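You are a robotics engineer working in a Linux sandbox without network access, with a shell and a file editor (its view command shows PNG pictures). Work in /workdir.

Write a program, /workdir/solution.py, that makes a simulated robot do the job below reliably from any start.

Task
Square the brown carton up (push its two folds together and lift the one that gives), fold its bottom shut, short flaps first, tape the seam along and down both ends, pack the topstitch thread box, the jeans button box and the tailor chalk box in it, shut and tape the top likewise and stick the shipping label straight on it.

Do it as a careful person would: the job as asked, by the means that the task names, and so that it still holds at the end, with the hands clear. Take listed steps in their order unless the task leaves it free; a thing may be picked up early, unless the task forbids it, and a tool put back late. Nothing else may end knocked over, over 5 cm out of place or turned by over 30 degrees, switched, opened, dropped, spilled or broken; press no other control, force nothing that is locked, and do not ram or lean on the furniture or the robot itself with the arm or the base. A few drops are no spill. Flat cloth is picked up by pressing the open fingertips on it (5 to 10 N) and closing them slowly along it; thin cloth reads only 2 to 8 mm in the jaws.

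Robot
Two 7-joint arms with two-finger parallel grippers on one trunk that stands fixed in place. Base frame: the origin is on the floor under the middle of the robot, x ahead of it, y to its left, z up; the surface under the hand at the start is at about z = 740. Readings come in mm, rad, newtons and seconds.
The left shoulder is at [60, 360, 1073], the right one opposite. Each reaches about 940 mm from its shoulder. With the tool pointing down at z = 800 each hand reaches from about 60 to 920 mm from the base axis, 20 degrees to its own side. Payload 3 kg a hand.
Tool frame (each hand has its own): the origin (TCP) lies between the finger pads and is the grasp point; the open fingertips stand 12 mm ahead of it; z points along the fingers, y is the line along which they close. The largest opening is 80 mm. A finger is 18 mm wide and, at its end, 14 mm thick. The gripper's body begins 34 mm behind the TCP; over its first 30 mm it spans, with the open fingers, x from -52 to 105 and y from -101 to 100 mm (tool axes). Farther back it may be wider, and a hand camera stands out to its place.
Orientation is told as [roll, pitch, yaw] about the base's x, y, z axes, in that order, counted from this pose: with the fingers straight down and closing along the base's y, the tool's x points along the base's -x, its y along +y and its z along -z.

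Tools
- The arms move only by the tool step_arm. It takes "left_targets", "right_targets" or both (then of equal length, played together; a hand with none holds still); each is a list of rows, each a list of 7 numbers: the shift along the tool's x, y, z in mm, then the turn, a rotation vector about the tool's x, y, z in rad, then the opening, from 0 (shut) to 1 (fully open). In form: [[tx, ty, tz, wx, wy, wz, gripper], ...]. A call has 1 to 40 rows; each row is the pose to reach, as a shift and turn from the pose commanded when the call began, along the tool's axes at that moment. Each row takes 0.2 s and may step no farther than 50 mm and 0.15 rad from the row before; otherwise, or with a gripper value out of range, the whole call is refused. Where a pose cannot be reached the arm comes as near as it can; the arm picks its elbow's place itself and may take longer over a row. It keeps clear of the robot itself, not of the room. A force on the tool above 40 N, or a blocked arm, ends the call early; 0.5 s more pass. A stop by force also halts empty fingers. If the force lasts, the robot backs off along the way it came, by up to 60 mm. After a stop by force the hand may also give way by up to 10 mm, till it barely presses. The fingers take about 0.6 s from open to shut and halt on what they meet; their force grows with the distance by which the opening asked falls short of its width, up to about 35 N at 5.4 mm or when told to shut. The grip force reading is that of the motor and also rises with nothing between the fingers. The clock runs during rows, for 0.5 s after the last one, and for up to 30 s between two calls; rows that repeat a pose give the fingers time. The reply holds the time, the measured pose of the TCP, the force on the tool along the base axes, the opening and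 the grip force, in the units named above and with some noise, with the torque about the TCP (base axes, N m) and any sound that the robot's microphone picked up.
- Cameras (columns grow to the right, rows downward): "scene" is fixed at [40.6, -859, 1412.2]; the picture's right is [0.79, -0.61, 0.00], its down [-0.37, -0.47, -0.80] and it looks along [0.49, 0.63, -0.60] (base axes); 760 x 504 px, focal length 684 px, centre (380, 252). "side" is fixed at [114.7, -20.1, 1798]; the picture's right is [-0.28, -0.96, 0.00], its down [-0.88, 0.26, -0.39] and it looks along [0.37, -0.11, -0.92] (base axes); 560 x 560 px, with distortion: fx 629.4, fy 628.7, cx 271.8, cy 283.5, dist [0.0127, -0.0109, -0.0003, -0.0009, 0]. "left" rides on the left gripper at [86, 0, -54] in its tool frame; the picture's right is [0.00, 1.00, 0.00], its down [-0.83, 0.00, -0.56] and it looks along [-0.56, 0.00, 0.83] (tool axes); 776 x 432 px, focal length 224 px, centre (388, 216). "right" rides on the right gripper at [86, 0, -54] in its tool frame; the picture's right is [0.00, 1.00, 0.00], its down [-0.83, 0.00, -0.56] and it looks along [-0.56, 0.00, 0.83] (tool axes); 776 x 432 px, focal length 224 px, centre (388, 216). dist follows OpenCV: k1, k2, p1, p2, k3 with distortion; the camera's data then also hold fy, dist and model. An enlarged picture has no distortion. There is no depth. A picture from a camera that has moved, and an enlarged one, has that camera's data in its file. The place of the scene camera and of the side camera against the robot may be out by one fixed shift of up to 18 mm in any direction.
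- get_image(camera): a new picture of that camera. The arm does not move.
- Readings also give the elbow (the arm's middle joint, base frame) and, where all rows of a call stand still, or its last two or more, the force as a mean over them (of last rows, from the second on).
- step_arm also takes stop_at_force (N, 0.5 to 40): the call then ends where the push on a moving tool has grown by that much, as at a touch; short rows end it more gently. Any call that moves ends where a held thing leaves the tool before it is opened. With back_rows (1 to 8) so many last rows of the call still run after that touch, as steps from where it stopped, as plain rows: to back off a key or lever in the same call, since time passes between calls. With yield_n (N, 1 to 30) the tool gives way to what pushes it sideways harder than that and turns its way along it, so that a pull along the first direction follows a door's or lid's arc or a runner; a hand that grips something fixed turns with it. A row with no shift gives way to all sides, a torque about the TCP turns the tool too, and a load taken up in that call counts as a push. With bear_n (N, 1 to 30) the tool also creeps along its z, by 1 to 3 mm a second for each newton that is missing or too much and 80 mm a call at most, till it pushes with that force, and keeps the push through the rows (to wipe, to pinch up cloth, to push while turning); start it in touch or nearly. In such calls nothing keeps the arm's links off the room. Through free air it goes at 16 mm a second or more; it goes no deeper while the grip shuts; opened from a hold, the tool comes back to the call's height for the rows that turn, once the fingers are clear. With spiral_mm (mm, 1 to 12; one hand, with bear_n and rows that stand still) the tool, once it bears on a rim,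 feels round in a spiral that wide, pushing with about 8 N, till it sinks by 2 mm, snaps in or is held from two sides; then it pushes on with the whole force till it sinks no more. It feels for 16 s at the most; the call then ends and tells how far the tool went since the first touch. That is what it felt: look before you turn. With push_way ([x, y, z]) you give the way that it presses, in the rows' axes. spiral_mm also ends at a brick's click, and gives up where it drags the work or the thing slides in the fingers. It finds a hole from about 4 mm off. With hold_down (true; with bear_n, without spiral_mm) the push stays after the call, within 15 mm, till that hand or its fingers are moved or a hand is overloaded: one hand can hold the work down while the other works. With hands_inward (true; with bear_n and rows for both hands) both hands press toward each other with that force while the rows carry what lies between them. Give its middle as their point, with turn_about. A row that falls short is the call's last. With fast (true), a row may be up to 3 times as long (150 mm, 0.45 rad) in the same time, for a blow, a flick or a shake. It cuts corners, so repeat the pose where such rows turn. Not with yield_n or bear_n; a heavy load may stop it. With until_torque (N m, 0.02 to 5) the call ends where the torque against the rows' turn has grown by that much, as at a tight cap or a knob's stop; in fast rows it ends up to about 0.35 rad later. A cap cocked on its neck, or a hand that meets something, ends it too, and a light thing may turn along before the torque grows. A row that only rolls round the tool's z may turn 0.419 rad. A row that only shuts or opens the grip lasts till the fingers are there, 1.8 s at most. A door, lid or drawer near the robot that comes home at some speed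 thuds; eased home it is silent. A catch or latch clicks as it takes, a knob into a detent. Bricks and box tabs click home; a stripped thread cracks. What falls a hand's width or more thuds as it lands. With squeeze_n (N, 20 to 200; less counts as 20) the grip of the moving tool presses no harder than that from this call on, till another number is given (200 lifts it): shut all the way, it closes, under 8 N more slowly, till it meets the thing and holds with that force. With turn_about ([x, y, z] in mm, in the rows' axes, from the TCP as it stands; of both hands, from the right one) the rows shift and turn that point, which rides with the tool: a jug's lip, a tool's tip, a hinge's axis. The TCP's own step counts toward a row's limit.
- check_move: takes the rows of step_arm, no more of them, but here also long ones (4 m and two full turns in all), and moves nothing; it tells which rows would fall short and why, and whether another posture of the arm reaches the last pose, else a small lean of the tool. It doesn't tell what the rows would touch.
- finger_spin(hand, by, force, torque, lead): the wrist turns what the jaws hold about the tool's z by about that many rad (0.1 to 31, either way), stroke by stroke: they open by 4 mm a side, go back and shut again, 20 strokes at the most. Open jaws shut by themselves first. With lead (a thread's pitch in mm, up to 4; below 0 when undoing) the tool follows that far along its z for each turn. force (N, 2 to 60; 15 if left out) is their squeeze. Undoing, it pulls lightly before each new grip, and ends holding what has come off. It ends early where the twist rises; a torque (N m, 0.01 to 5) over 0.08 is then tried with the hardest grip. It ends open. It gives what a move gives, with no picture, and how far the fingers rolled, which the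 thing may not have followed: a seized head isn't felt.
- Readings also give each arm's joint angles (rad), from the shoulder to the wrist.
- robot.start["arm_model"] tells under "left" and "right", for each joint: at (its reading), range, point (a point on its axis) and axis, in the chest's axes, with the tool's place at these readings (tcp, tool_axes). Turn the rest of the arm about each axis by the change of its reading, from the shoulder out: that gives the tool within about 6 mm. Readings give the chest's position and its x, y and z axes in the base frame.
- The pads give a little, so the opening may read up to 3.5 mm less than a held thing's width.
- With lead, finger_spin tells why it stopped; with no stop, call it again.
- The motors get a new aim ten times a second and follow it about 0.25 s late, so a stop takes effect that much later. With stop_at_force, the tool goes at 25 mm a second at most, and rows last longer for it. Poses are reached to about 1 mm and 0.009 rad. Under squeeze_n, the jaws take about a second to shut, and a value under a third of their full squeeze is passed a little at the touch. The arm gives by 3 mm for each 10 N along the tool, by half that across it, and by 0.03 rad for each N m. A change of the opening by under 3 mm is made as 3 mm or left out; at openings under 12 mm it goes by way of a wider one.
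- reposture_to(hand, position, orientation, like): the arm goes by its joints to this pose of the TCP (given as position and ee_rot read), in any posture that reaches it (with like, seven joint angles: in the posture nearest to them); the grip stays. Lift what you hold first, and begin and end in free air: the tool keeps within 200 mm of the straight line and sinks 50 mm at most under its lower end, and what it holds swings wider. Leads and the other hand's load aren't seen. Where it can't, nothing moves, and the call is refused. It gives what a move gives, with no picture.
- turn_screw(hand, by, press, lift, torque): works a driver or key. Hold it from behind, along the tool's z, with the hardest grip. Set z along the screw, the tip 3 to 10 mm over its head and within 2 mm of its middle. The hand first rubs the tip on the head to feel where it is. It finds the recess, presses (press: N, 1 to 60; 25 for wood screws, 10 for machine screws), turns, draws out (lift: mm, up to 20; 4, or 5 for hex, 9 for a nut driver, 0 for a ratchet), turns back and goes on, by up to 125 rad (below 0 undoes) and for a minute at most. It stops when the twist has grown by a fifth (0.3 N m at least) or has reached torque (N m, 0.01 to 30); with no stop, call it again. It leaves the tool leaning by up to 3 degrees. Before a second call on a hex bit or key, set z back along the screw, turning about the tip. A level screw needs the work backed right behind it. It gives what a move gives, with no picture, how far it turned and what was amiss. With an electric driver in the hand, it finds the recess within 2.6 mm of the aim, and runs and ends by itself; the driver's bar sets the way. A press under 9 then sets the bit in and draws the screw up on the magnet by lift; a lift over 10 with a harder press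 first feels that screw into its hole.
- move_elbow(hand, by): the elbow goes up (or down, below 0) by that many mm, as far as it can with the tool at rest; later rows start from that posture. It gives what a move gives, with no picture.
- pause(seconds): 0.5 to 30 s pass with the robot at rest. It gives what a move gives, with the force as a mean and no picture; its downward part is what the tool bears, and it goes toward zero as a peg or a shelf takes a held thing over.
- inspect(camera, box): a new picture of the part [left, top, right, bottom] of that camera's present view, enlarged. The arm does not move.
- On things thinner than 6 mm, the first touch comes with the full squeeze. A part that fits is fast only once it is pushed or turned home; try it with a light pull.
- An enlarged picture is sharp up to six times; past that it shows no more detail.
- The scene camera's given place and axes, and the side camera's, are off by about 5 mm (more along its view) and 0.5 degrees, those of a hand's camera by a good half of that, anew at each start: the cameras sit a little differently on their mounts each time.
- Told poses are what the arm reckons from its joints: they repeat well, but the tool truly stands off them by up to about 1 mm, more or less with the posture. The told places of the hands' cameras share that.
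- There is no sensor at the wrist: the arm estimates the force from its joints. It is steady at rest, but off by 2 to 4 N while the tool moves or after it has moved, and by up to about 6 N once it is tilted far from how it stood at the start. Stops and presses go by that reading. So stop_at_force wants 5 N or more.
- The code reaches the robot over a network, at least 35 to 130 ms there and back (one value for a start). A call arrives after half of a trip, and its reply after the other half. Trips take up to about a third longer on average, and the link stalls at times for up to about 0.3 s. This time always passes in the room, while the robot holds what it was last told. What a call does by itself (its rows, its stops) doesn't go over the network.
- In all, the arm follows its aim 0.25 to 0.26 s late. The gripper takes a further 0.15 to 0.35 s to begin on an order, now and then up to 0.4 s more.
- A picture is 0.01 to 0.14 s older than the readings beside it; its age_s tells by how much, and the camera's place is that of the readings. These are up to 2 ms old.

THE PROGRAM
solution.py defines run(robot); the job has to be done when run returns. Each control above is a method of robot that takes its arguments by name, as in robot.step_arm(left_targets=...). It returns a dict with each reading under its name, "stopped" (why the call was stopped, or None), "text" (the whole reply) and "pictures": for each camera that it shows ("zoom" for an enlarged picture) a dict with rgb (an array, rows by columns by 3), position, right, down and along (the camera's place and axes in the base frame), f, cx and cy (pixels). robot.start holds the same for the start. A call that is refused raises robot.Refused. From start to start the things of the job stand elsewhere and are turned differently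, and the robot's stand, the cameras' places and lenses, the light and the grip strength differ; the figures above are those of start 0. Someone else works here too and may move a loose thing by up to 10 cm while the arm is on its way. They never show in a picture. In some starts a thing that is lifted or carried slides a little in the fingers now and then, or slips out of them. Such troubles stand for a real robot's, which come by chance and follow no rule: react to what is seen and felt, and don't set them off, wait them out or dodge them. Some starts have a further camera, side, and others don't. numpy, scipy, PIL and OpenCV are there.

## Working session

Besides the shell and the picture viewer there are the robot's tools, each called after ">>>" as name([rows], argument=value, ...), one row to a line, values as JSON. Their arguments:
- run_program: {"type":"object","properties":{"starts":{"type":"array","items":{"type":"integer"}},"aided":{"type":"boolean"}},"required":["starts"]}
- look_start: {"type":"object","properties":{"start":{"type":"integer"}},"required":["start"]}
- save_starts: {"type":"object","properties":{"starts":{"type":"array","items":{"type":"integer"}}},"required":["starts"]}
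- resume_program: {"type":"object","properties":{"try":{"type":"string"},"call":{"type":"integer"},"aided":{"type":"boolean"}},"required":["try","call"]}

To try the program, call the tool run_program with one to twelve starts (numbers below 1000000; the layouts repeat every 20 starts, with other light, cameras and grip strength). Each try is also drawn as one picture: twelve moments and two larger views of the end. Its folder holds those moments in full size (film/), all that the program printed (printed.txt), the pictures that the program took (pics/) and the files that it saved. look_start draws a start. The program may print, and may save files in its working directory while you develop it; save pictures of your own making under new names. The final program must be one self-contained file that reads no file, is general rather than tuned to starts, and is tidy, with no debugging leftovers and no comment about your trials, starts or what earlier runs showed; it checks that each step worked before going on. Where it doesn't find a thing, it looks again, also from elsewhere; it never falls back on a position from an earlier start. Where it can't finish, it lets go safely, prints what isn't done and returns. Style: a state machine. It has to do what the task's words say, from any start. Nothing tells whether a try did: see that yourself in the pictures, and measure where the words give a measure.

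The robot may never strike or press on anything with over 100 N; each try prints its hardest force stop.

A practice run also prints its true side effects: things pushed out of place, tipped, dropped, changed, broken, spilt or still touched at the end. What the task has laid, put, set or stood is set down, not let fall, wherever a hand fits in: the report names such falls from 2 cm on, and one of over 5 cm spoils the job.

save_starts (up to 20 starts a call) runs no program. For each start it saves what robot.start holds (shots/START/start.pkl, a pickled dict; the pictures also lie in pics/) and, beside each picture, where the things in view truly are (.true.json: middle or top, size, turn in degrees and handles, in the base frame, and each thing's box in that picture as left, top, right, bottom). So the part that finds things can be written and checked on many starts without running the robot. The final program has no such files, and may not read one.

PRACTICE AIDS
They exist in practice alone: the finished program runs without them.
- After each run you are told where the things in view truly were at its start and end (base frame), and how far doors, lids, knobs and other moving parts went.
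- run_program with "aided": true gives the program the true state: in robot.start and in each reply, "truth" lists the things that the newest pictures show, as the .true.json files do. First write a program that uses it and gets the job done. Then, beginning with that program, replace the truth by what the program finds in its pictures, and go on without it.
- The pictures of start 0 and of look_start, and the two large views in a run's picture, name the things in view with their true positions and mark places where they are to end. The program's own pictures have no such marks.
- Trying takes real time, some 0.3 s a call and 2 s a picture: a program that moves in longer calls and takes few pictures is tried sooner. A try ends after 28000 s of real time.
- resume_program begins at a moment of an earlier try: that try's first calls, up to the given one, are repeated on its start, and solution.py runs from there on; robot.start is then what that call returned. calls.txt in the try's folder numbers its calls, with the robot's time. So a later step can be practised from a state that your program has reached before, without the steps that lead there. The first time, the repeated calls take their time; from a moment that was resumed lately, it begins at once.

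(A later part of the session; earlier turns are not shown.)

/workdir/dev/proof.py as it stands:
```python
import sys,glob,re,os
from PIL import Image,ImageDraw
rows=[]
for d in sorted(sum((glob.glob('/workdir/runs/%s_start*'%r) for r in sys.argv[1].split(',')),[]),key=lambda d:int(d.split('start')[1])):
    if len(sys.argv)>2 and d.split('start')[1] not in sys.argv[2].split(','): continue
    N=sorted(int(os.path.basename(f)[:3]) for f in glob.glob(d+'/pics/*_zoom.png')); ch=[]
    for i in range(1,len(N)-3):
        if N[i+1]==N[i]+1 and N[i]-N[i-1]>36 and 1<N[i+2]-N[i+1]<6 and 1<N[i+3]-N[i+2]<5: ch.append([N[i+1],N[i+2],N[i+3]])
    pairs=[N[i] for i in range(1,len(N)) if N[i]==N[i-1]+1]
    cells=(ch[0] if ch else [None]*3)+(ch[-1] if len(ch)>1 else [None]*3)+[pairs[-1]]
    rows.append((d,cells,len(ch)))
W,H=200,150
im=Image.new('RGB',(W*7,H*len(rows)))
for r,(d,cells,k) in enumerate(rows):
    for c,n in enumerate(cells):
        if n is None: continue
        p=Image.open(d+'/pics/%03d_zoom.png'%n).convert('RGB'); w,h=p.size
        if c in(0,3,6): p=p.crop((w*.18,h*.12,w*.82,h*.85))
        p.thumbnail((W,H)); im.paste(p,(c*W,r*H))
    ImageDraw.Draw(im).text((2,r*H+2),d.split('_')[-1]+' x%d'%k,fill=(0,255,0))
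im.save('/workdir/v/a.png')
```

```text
truly, at the start (base frame, mm): brown carton middle [439.0, -85.0, 742.0], turned 7.0 degrees; topstitch thread box middle [520.0, 358.0, 757.0], turned 53.0 degrees; brown carton inside top [444.0, -129.0, 818.0], turned 7.0 degrees; jeans button box middle [312.0, 310.0, 755.0], turned -33.0 degrees; tailor chalk box middle [402.0, 216.0, 752.0], turned -90.0 degrees; shipping label middle [605.0, 178.0, 815.0], turned -103.0 degrees; carton leaflet middle [816.0, -162.0, 873.0], turned -92.0 degrees; brown carton back bottom flap middle [598.0, -155.0, 751.0], turned to 0.0 degrees (shut 90.0, open 0.0); brown carton back wall middle [588.0, -67.0, 751.0], turned to 178.0 degrees (shut 90.0, open 0.0); brown carton right top flap middle [612.0, 22.0, 744.0], turned to -0.0 degrees (shut 90.0, open 0.0); brown carton back top flap middle [577.0, 21.0, 751.0], turned to 0.0 degrees (shut 90.0, open 0.0); brown carton front bottom flap middle [450.0, -173.0, 742.0], turned to 0.0 degrees (shut 90.0, open 0.0); label feeder middle [631.0, 172.0, 777.0], turned -103.0 degrees; brown carton left bottom flap middle [414.0, -174.0, 748.0], turned to 0.0 degrees (shut 90.0, open 0.0); brown carton left wall middle [404.0, -89.0, 748.0], turned to 2.0 degrees (shut 90.0, open 0.0); brown carton front top flap middle [428.0, 3.0, 742.0], turned to 0.0 degrees (shut 90.0, open 0.0)
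truly, at the end (base frame, mm): brown carton middle [515.0, -352.0, 792.0], turned -160.0 degrees; topstitch thread box middle [487.0, -281.0, 760.0], turned -69.0 degrees; brown carton inside top [489.0, -280.0, 748.0], turned -160.0 degrees; jeans button box middle [484.0, -277.0, 816.0], turned 110.0 degrees; tailor chalk box middle [485.0, -280.0, 789.0], turned 111.0 degrees; shipping label middle [517.0, -233.0, 845.0], turned -71.0 degrees; brown carton front top flap middle [502.0, -316.0, 843.0], turned to 90.4 degrees (shut 90.0, open 0.0); brown carton right top flap middle [416.0, -305.0, 834.0], turned to 98.1 degrees (shut 90.0, open 0.0); red tape gun middle [530.0, -470.0, 769.0], turned 7.0 degrees; brown carton back top flap middle [469.0, -246.0, 843.0], turned to 90.5 degrees (shut 90.0, open 0.0); brown carton left top flap middle [556.0, -257.0, 834.0], turned to 97.5 degrees (shut 90.0, open 0.0); brown carton right wall middle [381.0, -319.0, 792.0], turned to 87.5 degrees (shut 90.0, open 0.0); brown carton front bottom flap middle [502.0, -316.0, 742.0], turned to 90.0 degrees (shut 90.0, open 0.0); brown carton left wall middle [591.0, -243.0, 792.0], turned to 87.5 degrees (shut 90.0, open 0.0); brown carton back wall middle [456.0, -210.0, 792.0], turned to 92.5 degrees (shut 90.0, open 0.0); brown carton left bottom flap middle [555.0, -257.0, 747.0], turned to 92.3 degrees (shut 90.0, open 0.0)
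truly, parts that move: brown carton back bottom flap turns from 90 (shut) to 0 (open) degrees: 0 at the start, -2.1 to 90.5 on the way, 90 at the end; brown carton back wall turns from 90 (shut) to 0 (open) degrees: 178 at the start, 45.1 to 178 on the way, 92.5 at the end; brown carton right top flap turns from 90 (shut) to 0 (open) degrees: -0 at the start, -0.2 to 166.3 on the way, 98.1 at the end; brown carton back top flap turns from 90 (shut) to 0 (open) degrees: 0 at the start, -75.4 to 90.5 on the way, 90.5 at the end; brown carton front bottom flap turns from 90 (shut) to 0 (open) degrees: 0 at the start, 0 to 90.5 on the way, 90 at the end; brown carton left bottom flap turns from 90 (shut) to 0 (open) degrees: 0 at the start, 0 to 163.5 on the way, 92.3 at the end; brown carton left wall turns from 90 (shut) to 0 (open) degrees: 2 at the start, 2 to 134.9 on the way, 87.5 at the end; brown carton front top flap turns from 90 (shut) to 0 (open) degrees: 0 at the start, -74.6 to 90.5 on the way, 90.4 at the end
pack: the fingers missed the tailor chalk box
The job is done.

start 113: the program ran to its end; ended at 957 s after 442 calls; force stops 0; side effects: none; picture: runs/097_start113/film.png
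truly, at the start (base frame, mm): brown carton middle [456.0, -199.0, 742.0], turned -86.0 degrees; topstitch thread box middle [449.0, 210.0, 757.0], turned 68.0 degrees; brown carton inside top [411.0, -202.0, 818.0], turned -86.0 degrees; jeans button box middle [384.0, -18.0, 755.0], turned -118.0 degrees; tailor chalk box middle [501.0, 2.0, 752.0], turned -92.0 degrees; shipping label middle [619.0, 83.0, 815.0], turned -72.0 degrees; label feeder middle [644.0, 91.0, 777.0], turned -72.0 degrees; brown carton back wall middle [466.0, -348.0, 751.0], turned to 178.0 degrees (shut 90.0, open 0.0); brown carton right wall middle [468.0, -384.0, 744.0], turned to 2.0 degrees (shut 90.0, open 0.0); brown carton back top flap middle [554.0, -343.0, 751.0], turned to 0.0 degrees (shut 90.0, open 0.0); brown carton right top flap middle [553.0, -378.0, 744.0], turned to -0.0 degrees (shut 90.0, open 0.0); brown carton back bottom flap middle [377.0, -354.0, 751.0], turned to 0.0 degrees (shut 90.0, open 0.0); brown carton right bottom flap middle [383.0, -389.0, 744.0], turned to -0.0 degrees (shut 90.0, open 0.0); brown carton left top flap middle [538.0, -158.0, 748.0], turned to 0.0 degrees (shut 90.0, open 0.0); red tape gun middle [573.0, -549.0, 769.0], turned 17.0 degrees; brown carton left wall middle [454.0, -164.0, 748.0], turned to 2.0 degrees (shut 90.0, open 0.0)
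truly, at the end (base frame, mm): brown carton middle [502.0, -365.0, 792.0], turned -161.0 degrees; topstitch thread box middle [475.0, -291.0, 760.0], turned -70.0 degrees; brown carton inside top [477.0, -293.0, 748.0], turned -161.0 degrees; jeans button box middle [477.0, -290.0, 816.0], turned 110.0 degrees; tailor chalk box middle [478.0, -291.0, 789.0], turned 110.0 degrees; shipping label middle [499.0, -246.0, 845.0], turned -70.0 degrees; red tape gun middle [573.0, -546.0, 769.0], turned 17.0 degrees; brown carton front top flap middle [490.0, -329.0, 843.0], turned to 90.4 degrees (shut 90.0, open 0.0); brown carton right top flap middle [404.0, -317.0, 835.0], turned to 96.6 degrees (shut 90.0, open 0.0); brown carton left top flap middle [544.0, -271.0, 836.0], turned to 95.3 degrees (shut 90.0, open 0.0); brown carton back top flap middle [458.0, -259.0, 843.0], turned to 90.5 degrees (shut 90.0, open 0.0); brown carton right wall middle [368.0, -331.0, 792.0], turned to 87.5 degrees (shut 90.0, open 0.0); brown carton front bottom flap middle [490.0, -329.0, 742.0], turned to 90.0 degrees (shut 90.0, open 0.0); brown carton left wall middle [580.0, -257.0, 792.0], turned to 87.5 degrees (shut 90.0, open 0.0); brown carton left bottom flap middle [544.0, -271.0, 746.0], turned to 90.9 degrees (shut 90.0, open 0.0)
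truly, parts that move: brown carton back wall turns from 90 (shut) to 0 (open) degrees: 178 at the start, 45.1 to 178 on the way, 92.5 at the end; brown carton right wall turns from 90 (shut) to 0 (open) degrees: 2 at the start, 2 to 134.9 on the way, 87.5 at the end; brown carton back top flap turns from 90 (shut) to 0 (open) degrees: 0 at the start, -75.7 to 90.5 on the way, 90.5 at the end; brown carton right top flap turns from 90 (shut) to 0 (open) degrees: -0 at the start, -0.4 to 164.1 on the way, 96.6 at the end; brown carton back bottom flap turns from 90 (shut) to 0 (open) degrees: 0 at the start, -2.1 to 90.5 on the way, 90 at the end; brown carton right bottom flap turns from 90 (shut) to 0 (open) degrees: -0 at the start, -0 to 164.3 on the way, 93.5 at the end; brown carton left top flap turns from 90 (shut) to 0 (open) degrees: 0 at the start, 0 to 162.6 on the way, 95.3 at the end; brown carton left wall turns from 90 (shut) to 0 (open) degrees: 2 at the start, 2 to 134.9 on the way, 87.5 at the end
The job is done.

start 114: the program ran to its end; ended at 965 s after 444 calls; force stops 0; side effects: none; picture: runs/097_start114/film.png
truly, at the start (base frame, mm): brown carton middle [561.0, -190.0, 742.0], turned -69.0 degrees; topstitch thread box middle [540.0, 276.0, 757.0], turned 171.0 degrees; brown carton inside top [519.0, -206.0, 818.0], turned -69.0 degrees; jeans button box middle [565.0, 9.0, 755.0], turned 25.0 degrees; tailor chalk box middle [594.0, 120.0, 752.0], turned -63.0 degrees; shipping label middle [806.0, 13.0, 815.0], turned -99.0 degrees; brown carton left bottom flap middle [469.0, -187.0, 748.0], turned to 0.0 degrees (shut 90.0, open 0.0); brown carton front bottom flap middle [478.0, -222.0, 742.0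], turned to 0.0 degrees (shut 90.0, open 0.0); brown carton back bottom flap middle [531.0, -362.0, 751.0], turned to 0.0 degrees (shut 90.0, open 0.0); brown carton left wall middle [549.0, -157.0, 748.0], turned to 2.0 degrees (shut 90.0, open 0.0); brown carton back wall middle [614.0, -330.0, 751.0], turned to 178.0 degrees (shut 90.0, open 0.0); brown carton right bottom flap middle [547.0, -393.0, 744.0], turned to -0.0 degrees (shut 90.0, open 0.0); brown carton left top flap middle [628.0, -127.0, 748.0], turned to 0.0 degrees (shut 90.0, open 0.0); brown carton front top flap middle [644.0, -159.0, 742.0], turned to 0.0 degrees (shut 90.0, open 0.0); brown carton back top flap middle [697.0, -299.0, 751.0], turned to 0.0 degrees (shut 90.0, open 0.0)
truly, at the end (base frame, mm): brown carton middle [557.0, -355.0, 792.0], turned -156.0 degrees; topstitch thread box middle [523.0, -284.0, 760.0], turned 114.0 degrees; brown carton inside top [525.0, -285.0, 748.0], turned -156.0 degrees; jeans button box middle [522.0, -286.0, 816.0], turned -65.0 degrees; tailor chalk box middle [524.0, -289.0, 789.0], turned 114.0 degrees; shipping label middle [539.0, -240.0, 845.0], turned -67.0 degrees; red tape gun middle [685.0, -533.0, 769.0], turned 6.0 degrees; brown carton front top flap middle [541.0, -320.0, 843.0], turned to 90.4 degrees (shut 90.0, open 0.0); brown carton left top flap middle [591.0, -257.0, 835.0], turned to 95.7 degrees (shut 90.0, open 0.0); brown carton right top flap middle [455.0, -315.0, 835.0], turned to 95.8 degrees (shut 90.0, open 0.0); brown carton back top flap middle [504.0, -252.0, 843.0], turned to 90.4 degrees (shut 90.0, open 0.0); brown carton front bottom flap middle [541.0, -320.0, 742.0], turned to 90.0 degrees (shut 90.0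, open 0.0); brown carton left wall middle [625.0, -240.0, 792.0], turned to 87.7 degrees (shut 90.0, open 0.0); brown carton right wall middle [421.0, -332.0, 792.0], turned to 87.7 degrees (shut 90.0, open 0.0); brown carton left bottom flap middle [590.0, -257.0, 747.0], turned to 92.4 degrees (shut 90.0, open 0.0)
truly, parts that move: brown carton left bottom flap turns from 90 (shut) to 0 (open) degrees: 0 at the start, 0 to 163.4 on the way, 92.4 at the end; brown carton front bottom flap turns from 90 (shut) to 0 (open) degrees: 0 at the start, 0 to 90.5 on the way, 90 at the end; brown carton back bottom flap turns from 90 (shut) to 0 (open) degrees: 0 at the start, -2.1 to 90.4 on the way, 90 at the end; brown carton left wall turns from 90 (shut) to 0 (open) degrees: 2 at the start, 2 to 135 on the way, 87.7 at the end; brown carton back wall turns from 90 (shut) to 0 (open) degrees: 178 at the start, 45 to 178 on the way, 92.3 at the end; brown carton right bottom flap turns from 90 (shut) to 0 (open) degrees: -0 at the start, -0.1 to 160.4 on the way, 91.4 at the end; brown carton left top flap turns from 90 (shut) to 0 (open) degrees: 0 at the start, 0 to 163.4 on the way, 95.7 at the end; brown carton front top flap turns from 90 (shut) to 0 (open) degrees: 0 at the start, -74.1 to 90.5 on the way, 90.4 at the end
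The job is done.

start 115: the program ran to its end; ended at 973 s after 442 calls; force stops 0; side effects: none; picture: runs/097_start115/film.png
truly, at the start (base frame, mm): topstitch thread box middle [429.0, 66.0, 757.0], turned -109.0 degrees; brown carton inside top [356.0, -151.0, 818.0], turned -80.0 degrees; jeans button box middle [625.0, 155.0, 755.0], turned 99.0 degrees; tailor chalk box middle [430.0, 233.0, 752.0], turned -172.0 degrees; shipping label middle [633.0, 4.0, 815.0], turned -61.0 degrees; brown carton back top flap middle [514.0, -275.0, 751.0], turned to 0.0 degrees (shut 90.0, open 0.0); label feeder middle [656.0, 16.0, 777.0], turned -61.0 degrees; brown carton front top flap middle [487.0, -128.0, 742.0], turned to 0.0 degrees (shut 90.0, open 0.0); brown carton back wall middle [426.0, -291.0, 751.0], turned to 178.0 degrees (shut 90.0, open 0.0); brown carton left top flap middle [477.0, -94.0, 748.0], turned to 0.0 degrees (shut 90.0, open 0.0); brown carton left wall middle [394.0, -109.0, 748.0], turned to 2.0 degrees (shut 90.0, open 0.0); carton leaflet middle [871.0, -205.0, 873.0], turned -90.0 degrees; brown carton back bottom flap middle [339.0, -306.0, 751.0], turned to 0.0 degrees (shut 90.0, open 0.0); brown carton front bottom flap middle [312.0, -159.0, 742.0], turned to 0.0 degrees (shut 90.0, open 0.0); brown carton left bottom flap middle [310.0, -124.0, 748.0], turned to 0.0 degrees (shut 90.0, open 0.0)
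truly, at the end (base frame, mm): brown carton middle [509.0, -353.0, 792.0], turned -156.0 degrees; topstitch thread box middle [476.0, -284.0, 760.0], turned 114.0 degrees; brown carton inside top [478.0, -283.0, 748.0], turned -156.0 degrees; jeans button box middle [473.0, -283.0, 816.0], turned -66.0 degrees; tailor chalk box middle [475.0, -280.0, 789.0], turned 114.0 degrees; shipping label middle [496.0, -234.0, 845.0], turned -66.0 degrees; red tape gun middle [609.0, -599.0, 769.0], turned 14.0 degrees; brown carton front top flap middle [493.0, -318.0, 843.0], turned to 90.5 degrees (shut 90.0, open 0.0); brown carton right top flap middle [407.0, -312.0, 836.0], turned to 95.1 degrees (shut 90.0, open 0.0); brown carton left top flap middle [543.0, -255.0, 836.0], turned to 95.4 degrees (shut 90.0, open 0.0); brown carton back top flap middle [457.0, -249.0, 843.0], turned to 90.4 degrees (shut 90.0, open 0.0); brown carton right wall middle [373.0, -329.0, 792.0], turned to 88.0 degrees (shut 90.0, open 0.0)
truly, parts that move: brown carton back top flap turns from 90 (shut) to 0 (open) degrees: 0 at the start, -74.5 to 90.5 on the way, 90.4 at the end; brown carton front top flap turns from 90 (shut) to 0 (open) degrees: 0 at the start, -73.8 to 90.6 on the way, 90.5 at the end; brown carton back wall turns from 90 (shut) to 0 (open) degrees: 178 at the start, 45 to 178 on the way, 92 at the end; brown carton left top flap turns from 90 (shut) to 0 (open) degrees: 0 at the start, 0 to 162.6 on the way, 95.4 at the end; brown carton left wall turns from 90 (shut) to 0 (open) degrees: 2 at the start, 2 to 135 on the way, 88 at the end; brown carton back bottom flap turns from 90 (shut) to 0 (open) degrees: 0 at the start, -2 to 90.5 on the way, 90 at the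 end; brown carton front bottom flap turns from 90 (shut) to 0 (open) degrees: 0 at the start, 0 to 90.5 on the way, 90 at the end; brown carton left bottom flap turns from 90 (shut) to 0 (open) degrees: 0 at the start, 0 to 160.7 on the way, 90.8 at the end
The job is done.

start 116: the program ran to its end; ended at 1238 s after 565 calls; force stops 0; side effects: none; picture: runs/097_start116/film.png
truly, at the start (base frame, mm): brown carton middle [471.0, -160.0, 742.0], turned -63.0 degrees; topstitch thread box middle [575.0, 241.0, 757.0], turned 43.0 degrees; brown carton inside top [431.0, -181.0, 818.0], turned -63.0 degrees; jeans button box middle [406.0, 77.0, 755.0], turned -1.0 degrees; tailor chalk box middle [422.0, 252.0, 752.0], turned 95.0 degrees; shipping label middle [711.0, 111.0, 815.0], turned -84.0 degrees; brown carton back bottom flap middle [459.0, -334.0, 751.0], turned to 0.0 degrees (shut 90.0, open 0.0); brown carton back wall middle [538.0, -294.0, 751.0], turned to 178.0 degrees (shut 90.0, open 0.0); label feeder middle [736.0, 114.0, 777.0], turned -84.0 degrees; brown carton front bottom flap middle [391.0, -200.0, 742.0], turned to 0.0 degrees (shut 90.0, open 0.0); brown carton left bottom flap middle [379.0, -167.0, 748.0], turned to 0.0 degrees (shut 90.0, open 0.0); brown carton left wall middle [455.0, -129.0, 748.0], turned to 2.0 degrees (shut 90.0, open 0.0); brown carton back top flap middle [617.0, -254.0, 751.0], turned to 0.0 degrees (shut 90.0, open 0.0); brown carton front top flap middle [550.0, -120.0, 742.0], turned to 0.0 degrees (shut 90.0, open 0.0); brown carton left top flap middle [531.0, -91.0, 748.0], turned to 0.0 degrees (shut 90.0, open 0.0); red tape gun middle [603.0, -482.0, 769.0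], turned 21.0 degrees
truly, at the end (base frame, mm): brown carton middle [519.0, -370.0, 792.0], turned -158.0 degrees; topstitch thread box middle [486.0, -298.0, 760.0], turned 112.0 degrees; brown carton inside top [491.0, -299.0, 748.0], turned -158.0 degrees; jeans button box middle [483.0, -307.0, 816.0], turned -69.0 degrees; tailor chalk box middle [488.0, -306.0, 789.0], turned -69.0 degrees; shipping label middle [504.0, -254.0, 845.0], turned -68.0 degrees; brown carton front top flap middle [505.0, -335.0, 843.0], turned to 90.4 degrees (shut 90.0, open 0.0); red tape gun middle [604.0, -480.0, 769.0], turned 21.0 degrees; brown carton right top flap middle [419.0, -326.0, 834.0], turned to 97.2 degrees (shut 90.0, open 0.0); brown carton left top flap middle [557.0, -274.0, 835.0], turned to 96.0 degrees (shut 90.0, open 0.0); brown carton back top flap middle [471.0, -265.0, 843.0], turned to 90.5 degrees (shut 90.0, open 0.0); brown carton right wall middle [384.0, -341.0, 792.0], turned to 87.4 degrees (shut 90.0, open 0.0); brown carton left wall middle [592.0, -258.0, 792.0], turned to 87.4 degrees (shut 90.0, open 0.0); brown carton front bottom flap middle [505.0, -335.0, 742.0], turned to 90.0 degrees (shut 90.0, open 0.0); brown carton left bottom flap middle [557.0, -274.0, 747.0], turned to 92.3 degrees (shut 90.0, open 0.0); brown carton back wall middle [457.0, -230.0, 792.0], turned to 92.6 degrees (shut 90.0, open 0.0)
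truly, parts that move: brown carton back bottom flap turns from 90 (shut) to 0 (open) degrees: 0 at the start, -2.1 to 90.4 on the way, 90 at the end; brown carton back wall turns from 90 (shut) to 0 (open) degrees: 178 at the start, 45.1 to 178 on the way, 92.6 at the end; brown carton front bottom flap turns from 90 (shut) to 0 (open) degrees: 0 at the start, 0 to 90.5 on the way, 90 at the end; brown carton left bottom flap turns from 90 (shut) to 0 (open) degrees: 0 at the start, 0 to 162.9 on the way, 92.3 at the end; brown carton left wall turns from 90 (shut) to 0 (open) degrees: 2 at the start, 2 to 134.9 on the way, 87.4 at the end; brown carton back top flap turns from 90 (shut) to 0 (open) degrees: 0 at the start, -75.1 to 90.5 on the way, 90.5 at the end; brown carton front top flap turns from 90 (shut) to 0 (open) degrees: 0 at the start, -73 to 90.5 on the way, 90.4 at the end; brown carton left top flap turns from 90 (shut) to 0 (open) degrees: 0 at the start, 0 to 163.4 on the way, 96 at the end
pack: what the hand held slipped out
pack: a pose was out of reach
pack: a pose was out of reach
letting go: a pose was out of reach
letting go: a pose was out of reach
pack: a pose was out of reach
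The job is done.

start 117: the program ran to its end; ended at 964 s after 444 calls; force stops 0; side effects: none; picture: runs/097_start117/film.png
truly, at the start (base frame, mm): brown carton middle [506.0, -98.0, 742.0], turned -102.0 degrees; topstitch thread box middle [537.0, 105.0, 757.0], turned 3.0 degrees; brown carton inside top [463.0, -88.0, 818.0], turned -102.0 degrees; jeans button box middle [409.0, 221.0, 755.0], turned -33.0 degrees; tailor chalk box middle [349.0, 30.0, 752.0], turned -172.0 degrees; shipping label middle [662.0, 95.0, 815.0], turned -109.0 degrees; brown carton back wall middle [474.0, -244.0, 751.0], turned to 178.0 degrees (shut 90.0, open 0.0); brown carton back bottom flap middle [387.0, -225.0, 751.0], turned to 0.0 degrees (shut 90.0, open 0.0); brown carton back top flap middle [561.0, -263.0, 751.0], turned to 0.0 degrees (shut 90.0, open 0.0); label feeder middle [687.0, 86.0, 777.0], turned -109.0 degrees; brown carton front bottom flap middle [420.0, -78.0, 742.0], turned to 0.0 degrees (shut 90.0, open 0.0); brown carton left wall middle [514.0, -63.0, 748.0], turned to 2.0 degrees (shut 90.0, open 0.0); brown carton front top flap middle [593.0, -117.0, 742.0], turned to 0.0 degrees (shut 90.0, open 0.0); brown carton left bottom flap middle [431.0, -45.0, 748.0], turned to 0.0 degrees (shut 90.0, open 0.0); brown carton left top flap middle [597.0, -82.0, 748.0], turned to 0.0 degrees (shut 90.0, open 0.0)
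truly, at the end (base frame, mm): brown carton middle [507.0, -363.0, 792.0], turned -159.0 degrees; topstitch thread box middle [477.0, -291.0, 761.0], turned -69.0 degrees; brown carton inside top [479.0, -291.0, 748.0], turned -159.0 degrees; jeans button box middle [473.0, -289.0, 817.0], turned 111.0 degrees; tailor chalk box middle [476.0, -291.0, 790.0], turned 111.0 degrees; shipping label middle [504.0, -243.0, 845.0], turned -68.0 degrees; red tape gun middle [565.0, -579.0, 769.0], turned 34.0 degrees; brown carton front top flap middle [493.0, -327.0, 843.0], turned to 90.5 degrees (shut 90.0, open 0.0); brown carton right top flap middle [408.0, -317.0, 835.0], turned to 95.6 degrees (shut 90.0, open 0.0); brown carton left top flap middle [547.0, -267.0, 835.0], turned to 95.7 degrees (shut 90.0, open 0.0); brown carton right wall middle [373.0, -332.0, 792.0], turned to 88.1 degrees (shut 90.0, open 0.0); brown carton back top flap middle [461.0, -257.0, 843.0], turned to 90.5 degrees (shut 90.0, open 0.0); brown carton front bottom flap middle [493.0, -327.0, 742.0], turned to 90.1 degrees (shut 90.0, open 0.0)
truly, parts that move: brown carton back wall turns from 90 (shut) to 0 (open) degrees: 178 at the start, 45 to 178 on the way, 91.9 at the end; brown carton back bottom flap turns from 90 (shut) to 0 (open) degrees: 0 at the start, -2.1 to 90.5 on the way, 90 at the end; brown carton back top flap turns from 90 (shut) to 0 (open) degrees: 0 at the start, -74.8 to 90.5 on the way, 90.5 at the end; brown carton front bottom flap turns from 90 (shut) to 0 (open) degrees: 0 at the start, 0 to 90.6 on the way, 90.1 at the end; brown carton left wall turns from 90 (shut) to 0 (open) degrees: 2 at the start, 2 to 135 on the way, 88.1 at the end; brown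 carton front top flap turns from 90 (shut) to 0 (open) degrees: 0 at the start, -73.8 to 90.6 on the way, 90.5 at the end; brown carton left bottom flap turns from 90 (shut) to 0 (open) degrees: 0 at the start, 0 to 166.9 on the way, 94.4 at the end; brown carton left top flap turns from 90 (shut) to 0 (open) degrees: 0 at the start, 0 to 163.2 on the way, 95.7 at the end
The job is done.

start 118: the program ran to its end; ended at 981 s after 455 calls; force stops 0; side effects: none; picture: runs/097_start118/film.png
truly, at the start (base frame, mm): topstitch thread box middle [487.0, 326.0, 757.0], turned 90.0 degrees; brown carton inside top [301.0, -53.0, 818.0], turned -87.0 degrees; jeans button box middle [377.0, 271.0, 755.0], turned -122.0 degrees; tailor chalk box middle [394.0, 134.0, 752.0], turned 82.0 degrees; shipping label middle [596.0, 195.0, 815.0], turned -79.0 degrees; brown carton front top flap middle [435.0, -46.0, 742.0], turned to 0.0 degrees (shut 90.0, open 0.0); brown carton left top flap middle [429.0, -11.0, 748.0], turned to 0.0 degrees (shut 90.0, open 0.0); brown carton back top flap middle [442.0, -195.0, 751.0], turned to 0.0 degrees (shut 90.0, open 0.0); brown carton left wall middle [344.0, -15.0, 748.0], turned to 2.0 degrees (shut 90.0, open 0.0); brown carton right top flap middle [440.0, -231.0, 744.0], turned to -0.0 degrees (shut 90.0, open 0.0); brown carton back wall middle [354.0, -200.0, 751.0], turned to 178.0 degrees (shut 90.0, open 0.0); label feeder middle [621.0, 200.0, 777.0], turned -79.0 degrees; carton leaflet middle [733.0, -147.0, 873.0], turned -94.0 degrees; brown carton right wall middle [355.0, -235.0, 744.0], turned to 2.0 degrees (shut 90.0, open 0.0); brown carton left bottom flap middle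 [259.0, -20.0, 748.0], turned to 0.0 degrees (shut 90.0, open 0.0); brown carton front bottom flap middle [257.0, -55.0, 742.0], turned to 0.0 degrees (shut 90.0, open 0.0)
truly, at the end (base frame, mm): brown carton middle [475.0, -355.0, 792.0], turned -156.0 degrees; topstitch thread box middle [440.0, -287.0, 760.0], turned -66.0 degrees; jeans button box middle [442.0, -292.0, 816.0], turned 114.0 degrees; tailor chalk box middle [444.0, -291.0, 789.0], turned -65.0 degrees; shipping label middle [459.0, -240.0, 845.0], turned -64.0 degrees; brown carton front top flap middle [459.0, -320.0, 843.0], turned to 90.4 degrees (shut 90.0, open 0.0); brown carton right top flap middle [372.0, -315.0, 835.0], turned to 96.8 degrees (shut 90.0, open 0.0); red tape gun middle [515.0, -474.0, 769.0], turned 2.0 degrees; brown carton back top flap middle [422.0, -253.0, 843.0], turned to 90.5 degrees (shut 90.0, open 0.0); brown carton left top flap middle [508.0, -258.0, 836.0], turned to 94.8 degrees (shut 90.0, open 0.0); brown carton right wall middle [338.0, -332.0, 792.0], turned to 87.5 degrees (shut 90.0, open 0.0); brown carton front bottom flap middle [459.0, -320.0, 742.0], turned to 90.0 degrees (shut 90.0, open 0.0); brown carton left wall middle [542.0, -241.0, 792.0], turned to 87.5 degrees (shut 90.0, open 0.0); brown carton back wall middle [406.0, -218.0, 792.0], turned to 92.5 degrees (shut 90.0, open 0.0); brown carton left bottom flap middle [508.0, -258.0, 746.0], turned to 90.8 degrees (shut 90.0, open 0.0); brown carton back bottom flap middle [422.0, -253.0, 742.0], turned to 90.0 degrees (shut 90.0, open 0.0)
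truly, parts that move: brown carton front top flap turns from 90 (shut) to 0 (open) degrees: 0 at the start, -73.9 to 90.4 on the way, 90.4 at the end; brown carton left top flap turns from 90 (shut) to 0 (open) degrees: 0 at the start, 0 to 161.9 on the way, 94.8 at the end; brown carton back top flap turns from 90 (shut) to 0 (open) degrees: 0 at the start, -74.7 to 90.5 on the way, 90.5 at the end; brown carton left wall turns from 90 (shut) to 0 (open) degrees: 2 at the start, 2 to 135 on the way, 87.5 at the end; brown carton right top flap turns from 90 (shut) to 0 (open) degrees: -0 at the start, -0.1 to 164.8 on the way, 96.8 at the end; brown carton back wall turns from 90 (shut) to 0 (open) degrees: 178 at the start, 45 to 178 on the way, 92.5 at the end; brown carton right wall turns from 90 (shut) to 0 (open) degrees: 2 at the start, 2 to 135 on the way, 87.5 at the end; brown carton left bottom flap turns from 90 (shut) to 0 (open) degrees: 0 at the start, 0 to 161.2 on the way, 90.8 at the end
The job is done.

start 119: the program ran to its end; ended at 1151 s after 547 calls; force stops 1, the hardest at 40 N; side effects: none; picture: runs/097_start119/film.png
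truly, at the start (base frame, mm): brown carton middle [434.0, -261.0, 742.0], turned -71.0 degrees; topstitch thread box middle [506.0, 96.0, 757.0], turned 133.0 degrees; brown carton inside top [392.0, -276.0, 818.0], turned -71.0 degrees; jeans button box middle [509.0, -17.0, 755.0], turned 13.0 degrees; tailor chalk box middle [380.0, 49.0, 752.0], turned 167.0 degrees; shipping label middle [620.0, 108.0, 815.0], turned -94.0 degrees; label feeder middle [646.0, 107.0, 777.0], turned -94.0 degrees; brown carton back top flap middle [567.0, -373.0, 751.0], turned to 0.0 degrees (shut 90.0, open 0.0); brown carton back wall middle [484.0, -403.0, 751.0], turned to 178.0 degrees (shut 90.0, open 0.0); brown carton front top flap middle [518.0, -232.0, 742.0], turned to 0.0 degrees (shut 90.0, open 0.0); carton leaflet middle [813.0, -199.0, 873.0], turned -79.0 degrees; brown carton left top flap middle [502.0, -200.0, 748.0], turned to 0.0 degrees (shut 90.0, open 0.0); brown carton back bottom flap middle [400.0, -432.0, 751.0], turned to 0.0 degrees (shut 90.0, open 0.0); brown carton left wall middle [422.0, -228.0, 748.0], turned to 2.0 degrees (shut 90.0, open 0.0); brown carton front bottom flap middle [350.0, -291.0, 742.0], turned to 0.0 degrees (shut 90.0, open 0.0); brown carton left bottom flap middle [342.0, -257.0, 748.0], turned to 0.0 degrees (shut 90.0, open 0.0)
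truly, at the end (base frame, mm): brown carton middle [507.0, -363.0, 792.0], turned -160.0 degrees; topstitch thread box middle [475.0, -289.0, 760.0], turned -69.0 degrees; brown carton inside top [481.0, -291.0, 748.0], turned -160.0 degrees; jeans button box middle [476.0, -289.0, 816.0], turned -70.0 degrees; tailor chalk box middle [475.0, -290.0, 789.0], turned 110.0 degrees; shipping label middle [496.0, -248.0, 845.0], turned -71.0 degrees; red tape gun middle [544.0, -648.0, 769.0], turned 26.0 degrees; brown carton front top flap middle [494.0, -327.0, 843.0], turned to 90.4 degrees (shut 90.0, open 0.0); brown carton right top flap middle [408.0, -316.0, 834.0], turned to 97.7 degrees (shut 90.0, open 0.0)
truly, parts that move: brown carton back top flap turns from 90 (shut) to 0 (open) degrees: 0 at the start, -74.4 to 90.5 on the way, 90.5 at the end; brown carton back wall turns from 90 (shut) to 0 (open) degrees: 178 at the start, 45 to 178 on the way, 92.5 at the end; brown carton front top flap turns from 90 (shut) to 0 (open) degrees: 0 at the start, -74 to 90.5 on the way, 90.4 at the end; brown carton left top flap turns from 90 (shut) to 0 (open) degrees: 0 at the start, 0 to 164.4 on the way, 96.4 at the end; brown carton back bottom flap turns from 90 (shut) to 0 (open) degrees: 0 at the start, -2.1 to 90.5 on the way, 90 at the end; brown carton left wall turns from 90 (shut) to 0 (open) degrees: 2 at the start, 2 to 135 on the way, 87.5 at the end; brown carton front bottom flap turns from 90 (shut) to 0 (open) degrees: 0 at the start, 0 to 90.5 on the way, 90 at the end; brown carton left bottom flap turns from 90 (shut) to 0 (open) degrees: 0 at the start, 0 to 164.4 on the way, 92.9 at the end
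tape: what the hand held slipped out
tape: what the hand held slipped out
label: the arm was stopped
The job is done.

start 120: the program ran to its end; ended at 1099 s after 521 calls; force stops 2, the hardest at 47 N; side effects: none; picture: runs/097_start120/film.png
truly, at the start (base frame, mm): brown carton middle [402.0, -168.0, 742.0], turned -87.0 degrees; topstitch thread box middle [355.0, 170.0, 757.0], turned 100.0 degrees; brown carton inside top [358.0, -170.0, 818.0], turned -87.0 degrees; jeans button box middle [499.0, 115.0, 755.0], turned -80.0 degrees; tailor chalk box middle [446.0, 3.0, 752.0], turned 171.0 degrees; shipping label middle [582.0, -14.0, 815.0], turned -92.0 degrees; brown carton back top flap middle [498.0, -313.0, 751.0], turned to 0.0 degrees (shut 90.0, open 0.0); brown carton back wall middle [409.0, -317.0, 751.0], turned to 178.0 degrees (shut 90.0, open 0.0); label feeder middle [608.0, -15.0, 777.0], turned -92.0 degrees; brown carton right top flap middle [496.0, -348.0, 744.0], turned to -0.0 degrees (shut 90.0, open 0.0); brown carton right wall middle [411.0, -353.0, 744.0], turned to 2.0 degrees (shut 90.0, open 0.0); brown carton front top flap middle [491.0, -163.0, 742.0], turned to 0.0 degrees (shut 90.0, open 0.0); brown carton left top flap middle [485.0, -128.0, 748.0], turned to 0.0 degrees (shut 90.0, open 0.0); brown carton back bottom flap middle [321.0, -322.0, 751.0], turned to 0.0 degrees (shut 90.0, open 0.0); brown carton left wall middle [401.0, -133.0, 748.0], turned to 2.0 degrees (shut 90.0, open 0.0); brown carton right bottom flap middle [326.0, -357.0, 744.0], turned to -0.0 degrees (shut 90.0, open 0.0)
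truly, at the end (base frame, mm): brown carton middle [530.0, -354.0, 792.0], turned -158.0 degrees; topstitch thread box middle [498.0, -283.0, 760.0], turned -67.0 degrees; jeans button box middle [501.0, -290.0, 816.0], turned 112.0 degrees; tailor chalk box middle [504.0, -291.0, 789.0], turned 112.0 degrees; shipping label middle [519.0, -236.0, 845.0], turned -67.0 degrees; red tape gun middle [522.0, -564.0, 769.0], turned 0.0 degrees; brown carton front top flap middle [516.0, -319.0, 843.0], turned to 90.5 degrees (shut 90.0, open 0.0); brown carton right top flap middle [429.0, -311.0, 834.0], turned to 97.2 degrees (shut 90.0, open 0.0); brown carton right wall middle [395.0, -327.0, 792.0], turned to 87.8 degrees (shut 90.0, open 0.0); brown carton back top flap middle [481.0, -250.0, 843.0], turned to 90.5 degrees (shut 90.0, open 0.0); brown carton left top flap middle [567.0, -257.0, 834.0], turned to 97.3 degrees (shut 90.0, open 0.0); brown carton front bottom flap middle [516.0, -319.0, 742.0], turned to 90.0 degrees (shut 90.0, open 0.0)
truly, parts that move: brown carton back top flap turns from 90 (shut) to 0 (open) degrees: 0 at the start, -73.9 to 90.5 on the way, 90.5 at the end; brown carton back wall turns from 90 (shut) to 0 (open) degrees: 178 at the start, 45 to 178 on the way, 92.2 at the end; brown carton right top flap turns from 90 (shut) to 0 (open) degrees: -0 at the start, -0.2 to 165 on the way, 97.2 at the end; brown carton right wall turns from 90 (shut) to 0 (open) degrees: 2 at the start, 2 to 135 on the way, 87.8 at the end; brown carton front top flap turns from 90 (shut) to 0 (open) degrees: 0 at the start, -73.9 to 90.6 on the way, 90.5 at the end; brown carton left top flap turns from 90 (shut) to 0 (open) degrees: 0 at the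 start, 0 to 166.1 on the way, 97.3 at the end; brown carton back bottom flap turns from 90 (shut) to 0 (open) degrees: 0 at the start, -2.1 to 90.5 on the way, 90 at the end; brown carton left wall turns from 90 (shut) to 0 (open) degrees: 2 at the start, 2 to 135 on the way, 87.8 at the end
place_flat: the arm was stopped
tape: the arm was stopped
tape: it holds the flaps, but does not seem to run all the way
The job is done.
```

```bash
cd /workdir; cp solution.py final_097.py; cmp solution.py runs/097_start120/solution.py && echo same
sed -i 's/^        if c in(0,3,6): p=p.crop((w\*.18,h\*.12,w\*.82,h\*.85))/        p=p.crop((w*.18,h*.12,w*.82,h*.85)) if c in(0,3,6) else p.crop((w*.28,h*.2,w*.72,h*.8))\n        if c not in(0,3,6): p=ImageOps.autocontrast(p,cutoff=(1,25),preserve_tone=True)/; s/^from PIL import Image,ImageDraw/from PIL import Image,ImageDraw,ImageOps/; s/^W,H=200,150/W,H=170,120/' dev/proof.py; python3 dev/proof.py 097
```

```text
same
```

View /workdir/v/a.png

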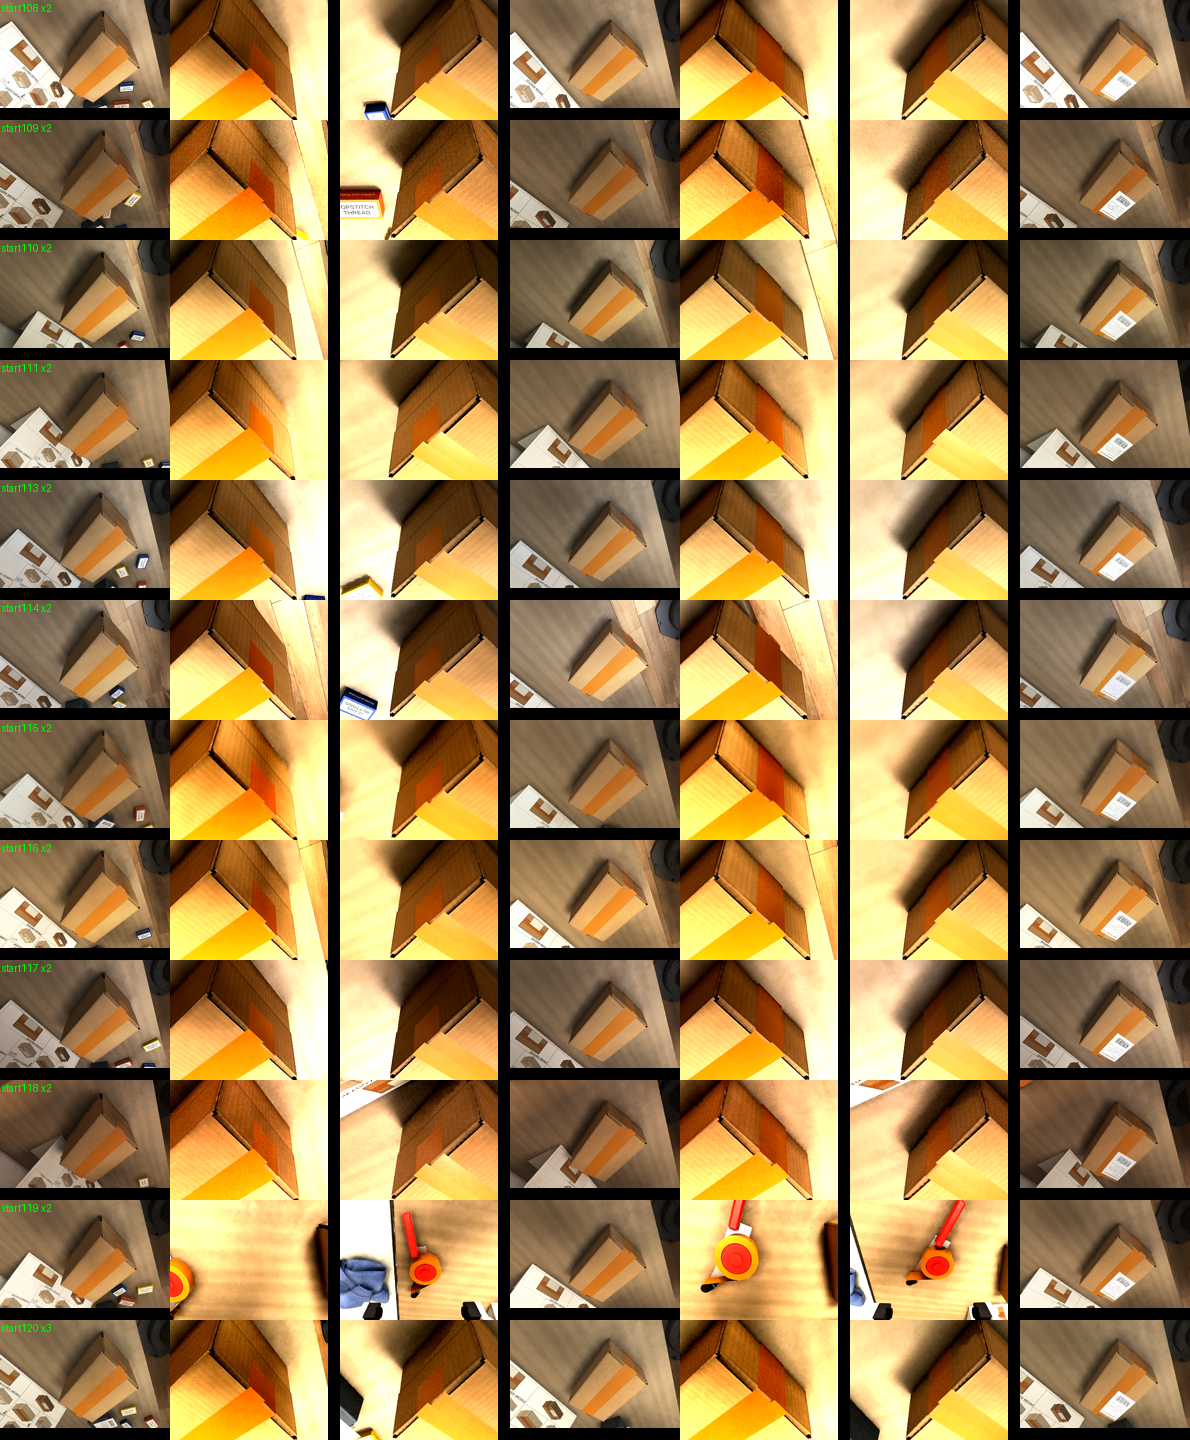

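```bash
cd /workdir; cmp solution.py final_097.py && echo same; ls runs/097_start119/pics | grep -v json | tr '\n' ' '; echo; cat runs/097_start119/printed.txt; cat dev/proof.py
```

```text
same
000_left.png 000_right.png 000_scene.png 000_side.png 006_right.png 008_zoom.png 011_zoom.png 012_right.png 017_zoom.png 021_zoom.png 024_zoom.png 043_zoom.png 044_zoom.png 058_zoom.png 059_zoom.png 073_zoom.png 074_zoom.png 100_zoom.png 101_zoom.png 117_zoom.png 119_zoom.png 130_zoom.png 131_zoom.png 150_zoom.png 151_zoom.png 161_zoom.png 162_zoom.png 165_zoom.png 170_zoom.png 217_zoom.png 218_zoom.png 221_zoom.png 222_right.png 224_zoom.png 227_zoom.png 246_zoom.png 247_zoom.png 250_zoom.png 252_zoom.png 255_zoom.png 256_zoom.png 274_zoom.png 275_zoom.png 286_zoom.png 287_zoom.png 304_zoom.png 305_zoom.png 308_zoom.png 321_zoom.png 322_zoom.png 325_zoom.png 339_left.png 343_zoom.png 344_zoom.png 347_zoom.png 361_left.png 365_zoom.png 366_zoom.png 369_zoom.png 383_left.png 387_zoom.png 388_zoom.png 398_zoom.png 399_zoom.png 416_zoom.png 417_zoom.png 426_zoom.png 427_zoom.png 429_zoom.png 433_zoom.png 475_zoom.png 476_zoom.png 479_zoom.png 480_right.png 482_zoom.png 485_zoom.png 503_zoom.png 504_zoom.png 507_zoom.png 510_zoom.png 514_zoom.png 515_zoom.png 518_zoom.png 533_zoom.png 534_zoom.png 538_zoom.png 549_left.png 560_zoom.png 561_zoom.png 578_zoom.png 579_zoom.png 582_zoom.png 596_zoom.png 
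tape: what the hand held slipped out
tape: what the hand held slipped out
label: the arm was stopped
The job is done.
import sys,glob,re,os
from PIL import Image,ImageDraw,ImageOps
rows=[]
for d in sorted(sum((glob.glob('/workdir/runs/%s_start*'%r) for r in sys.argv[1].split(',')),[]),key=lambda d:int(d.split('start')[1])):
    if len(sys.argv)>2 and d.split('start')[1] not in sys.argv[2].split(','): continue
    N=sorted(int(os.path.basename(f)[:3]) for f in glob.glob(d+'/pics/*_zoom.png')); ch=[]
    for i in range(1,len(N)-3):
        if N[i+1]==N[i]+1 and N[i]-N[i-1]>36 and 1<N[i+2]-N[i+1]<6 and 1<N[i+3]-N[i+2]<5: ch.append([N[i+1],N[i+2],N[i+3]])
    pairs=[N[i] for i in range(1,len(N)) if N[i]==N[i-1]+1]
    cells=(ch[0] if ch else [None]*3)+(ch[-1] if len(ch)>1 else [None]*3)+[pairs[-1]]
    rows.append((d,cells,len(ch)))
W,H=170,120
im=Image.new('RGB',(W*7,H*len(rows)))
for r,(d,cells,k) in enumerate(rows):
    for c,n in enumerate(cells):
        if n is None: continue
        p=Image.open(d+'/pics/%03d_zoom.png'%n).convert('RGB'); w,h=p.size
        p=p.crop((w*.18,h*.12,w*.82,h*.85)) if c in(0,3,6) else p.crop((w*.28,h*.2,w*.72,h*.8))
        if c not in(0,3,6): p=ImageOps.autocontrast(p,cutoff=(1,25),preserve_tone=True)
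        p.thumbnail((W,H)); im.paste(p,(c*W,r*H))
    ImageDraw.Draw(im).text((2,r*H+2),d.split('_')[-1]+' x%d'%k,fill=(0,255,0))
im.save('/workdir/v/a.png')
```

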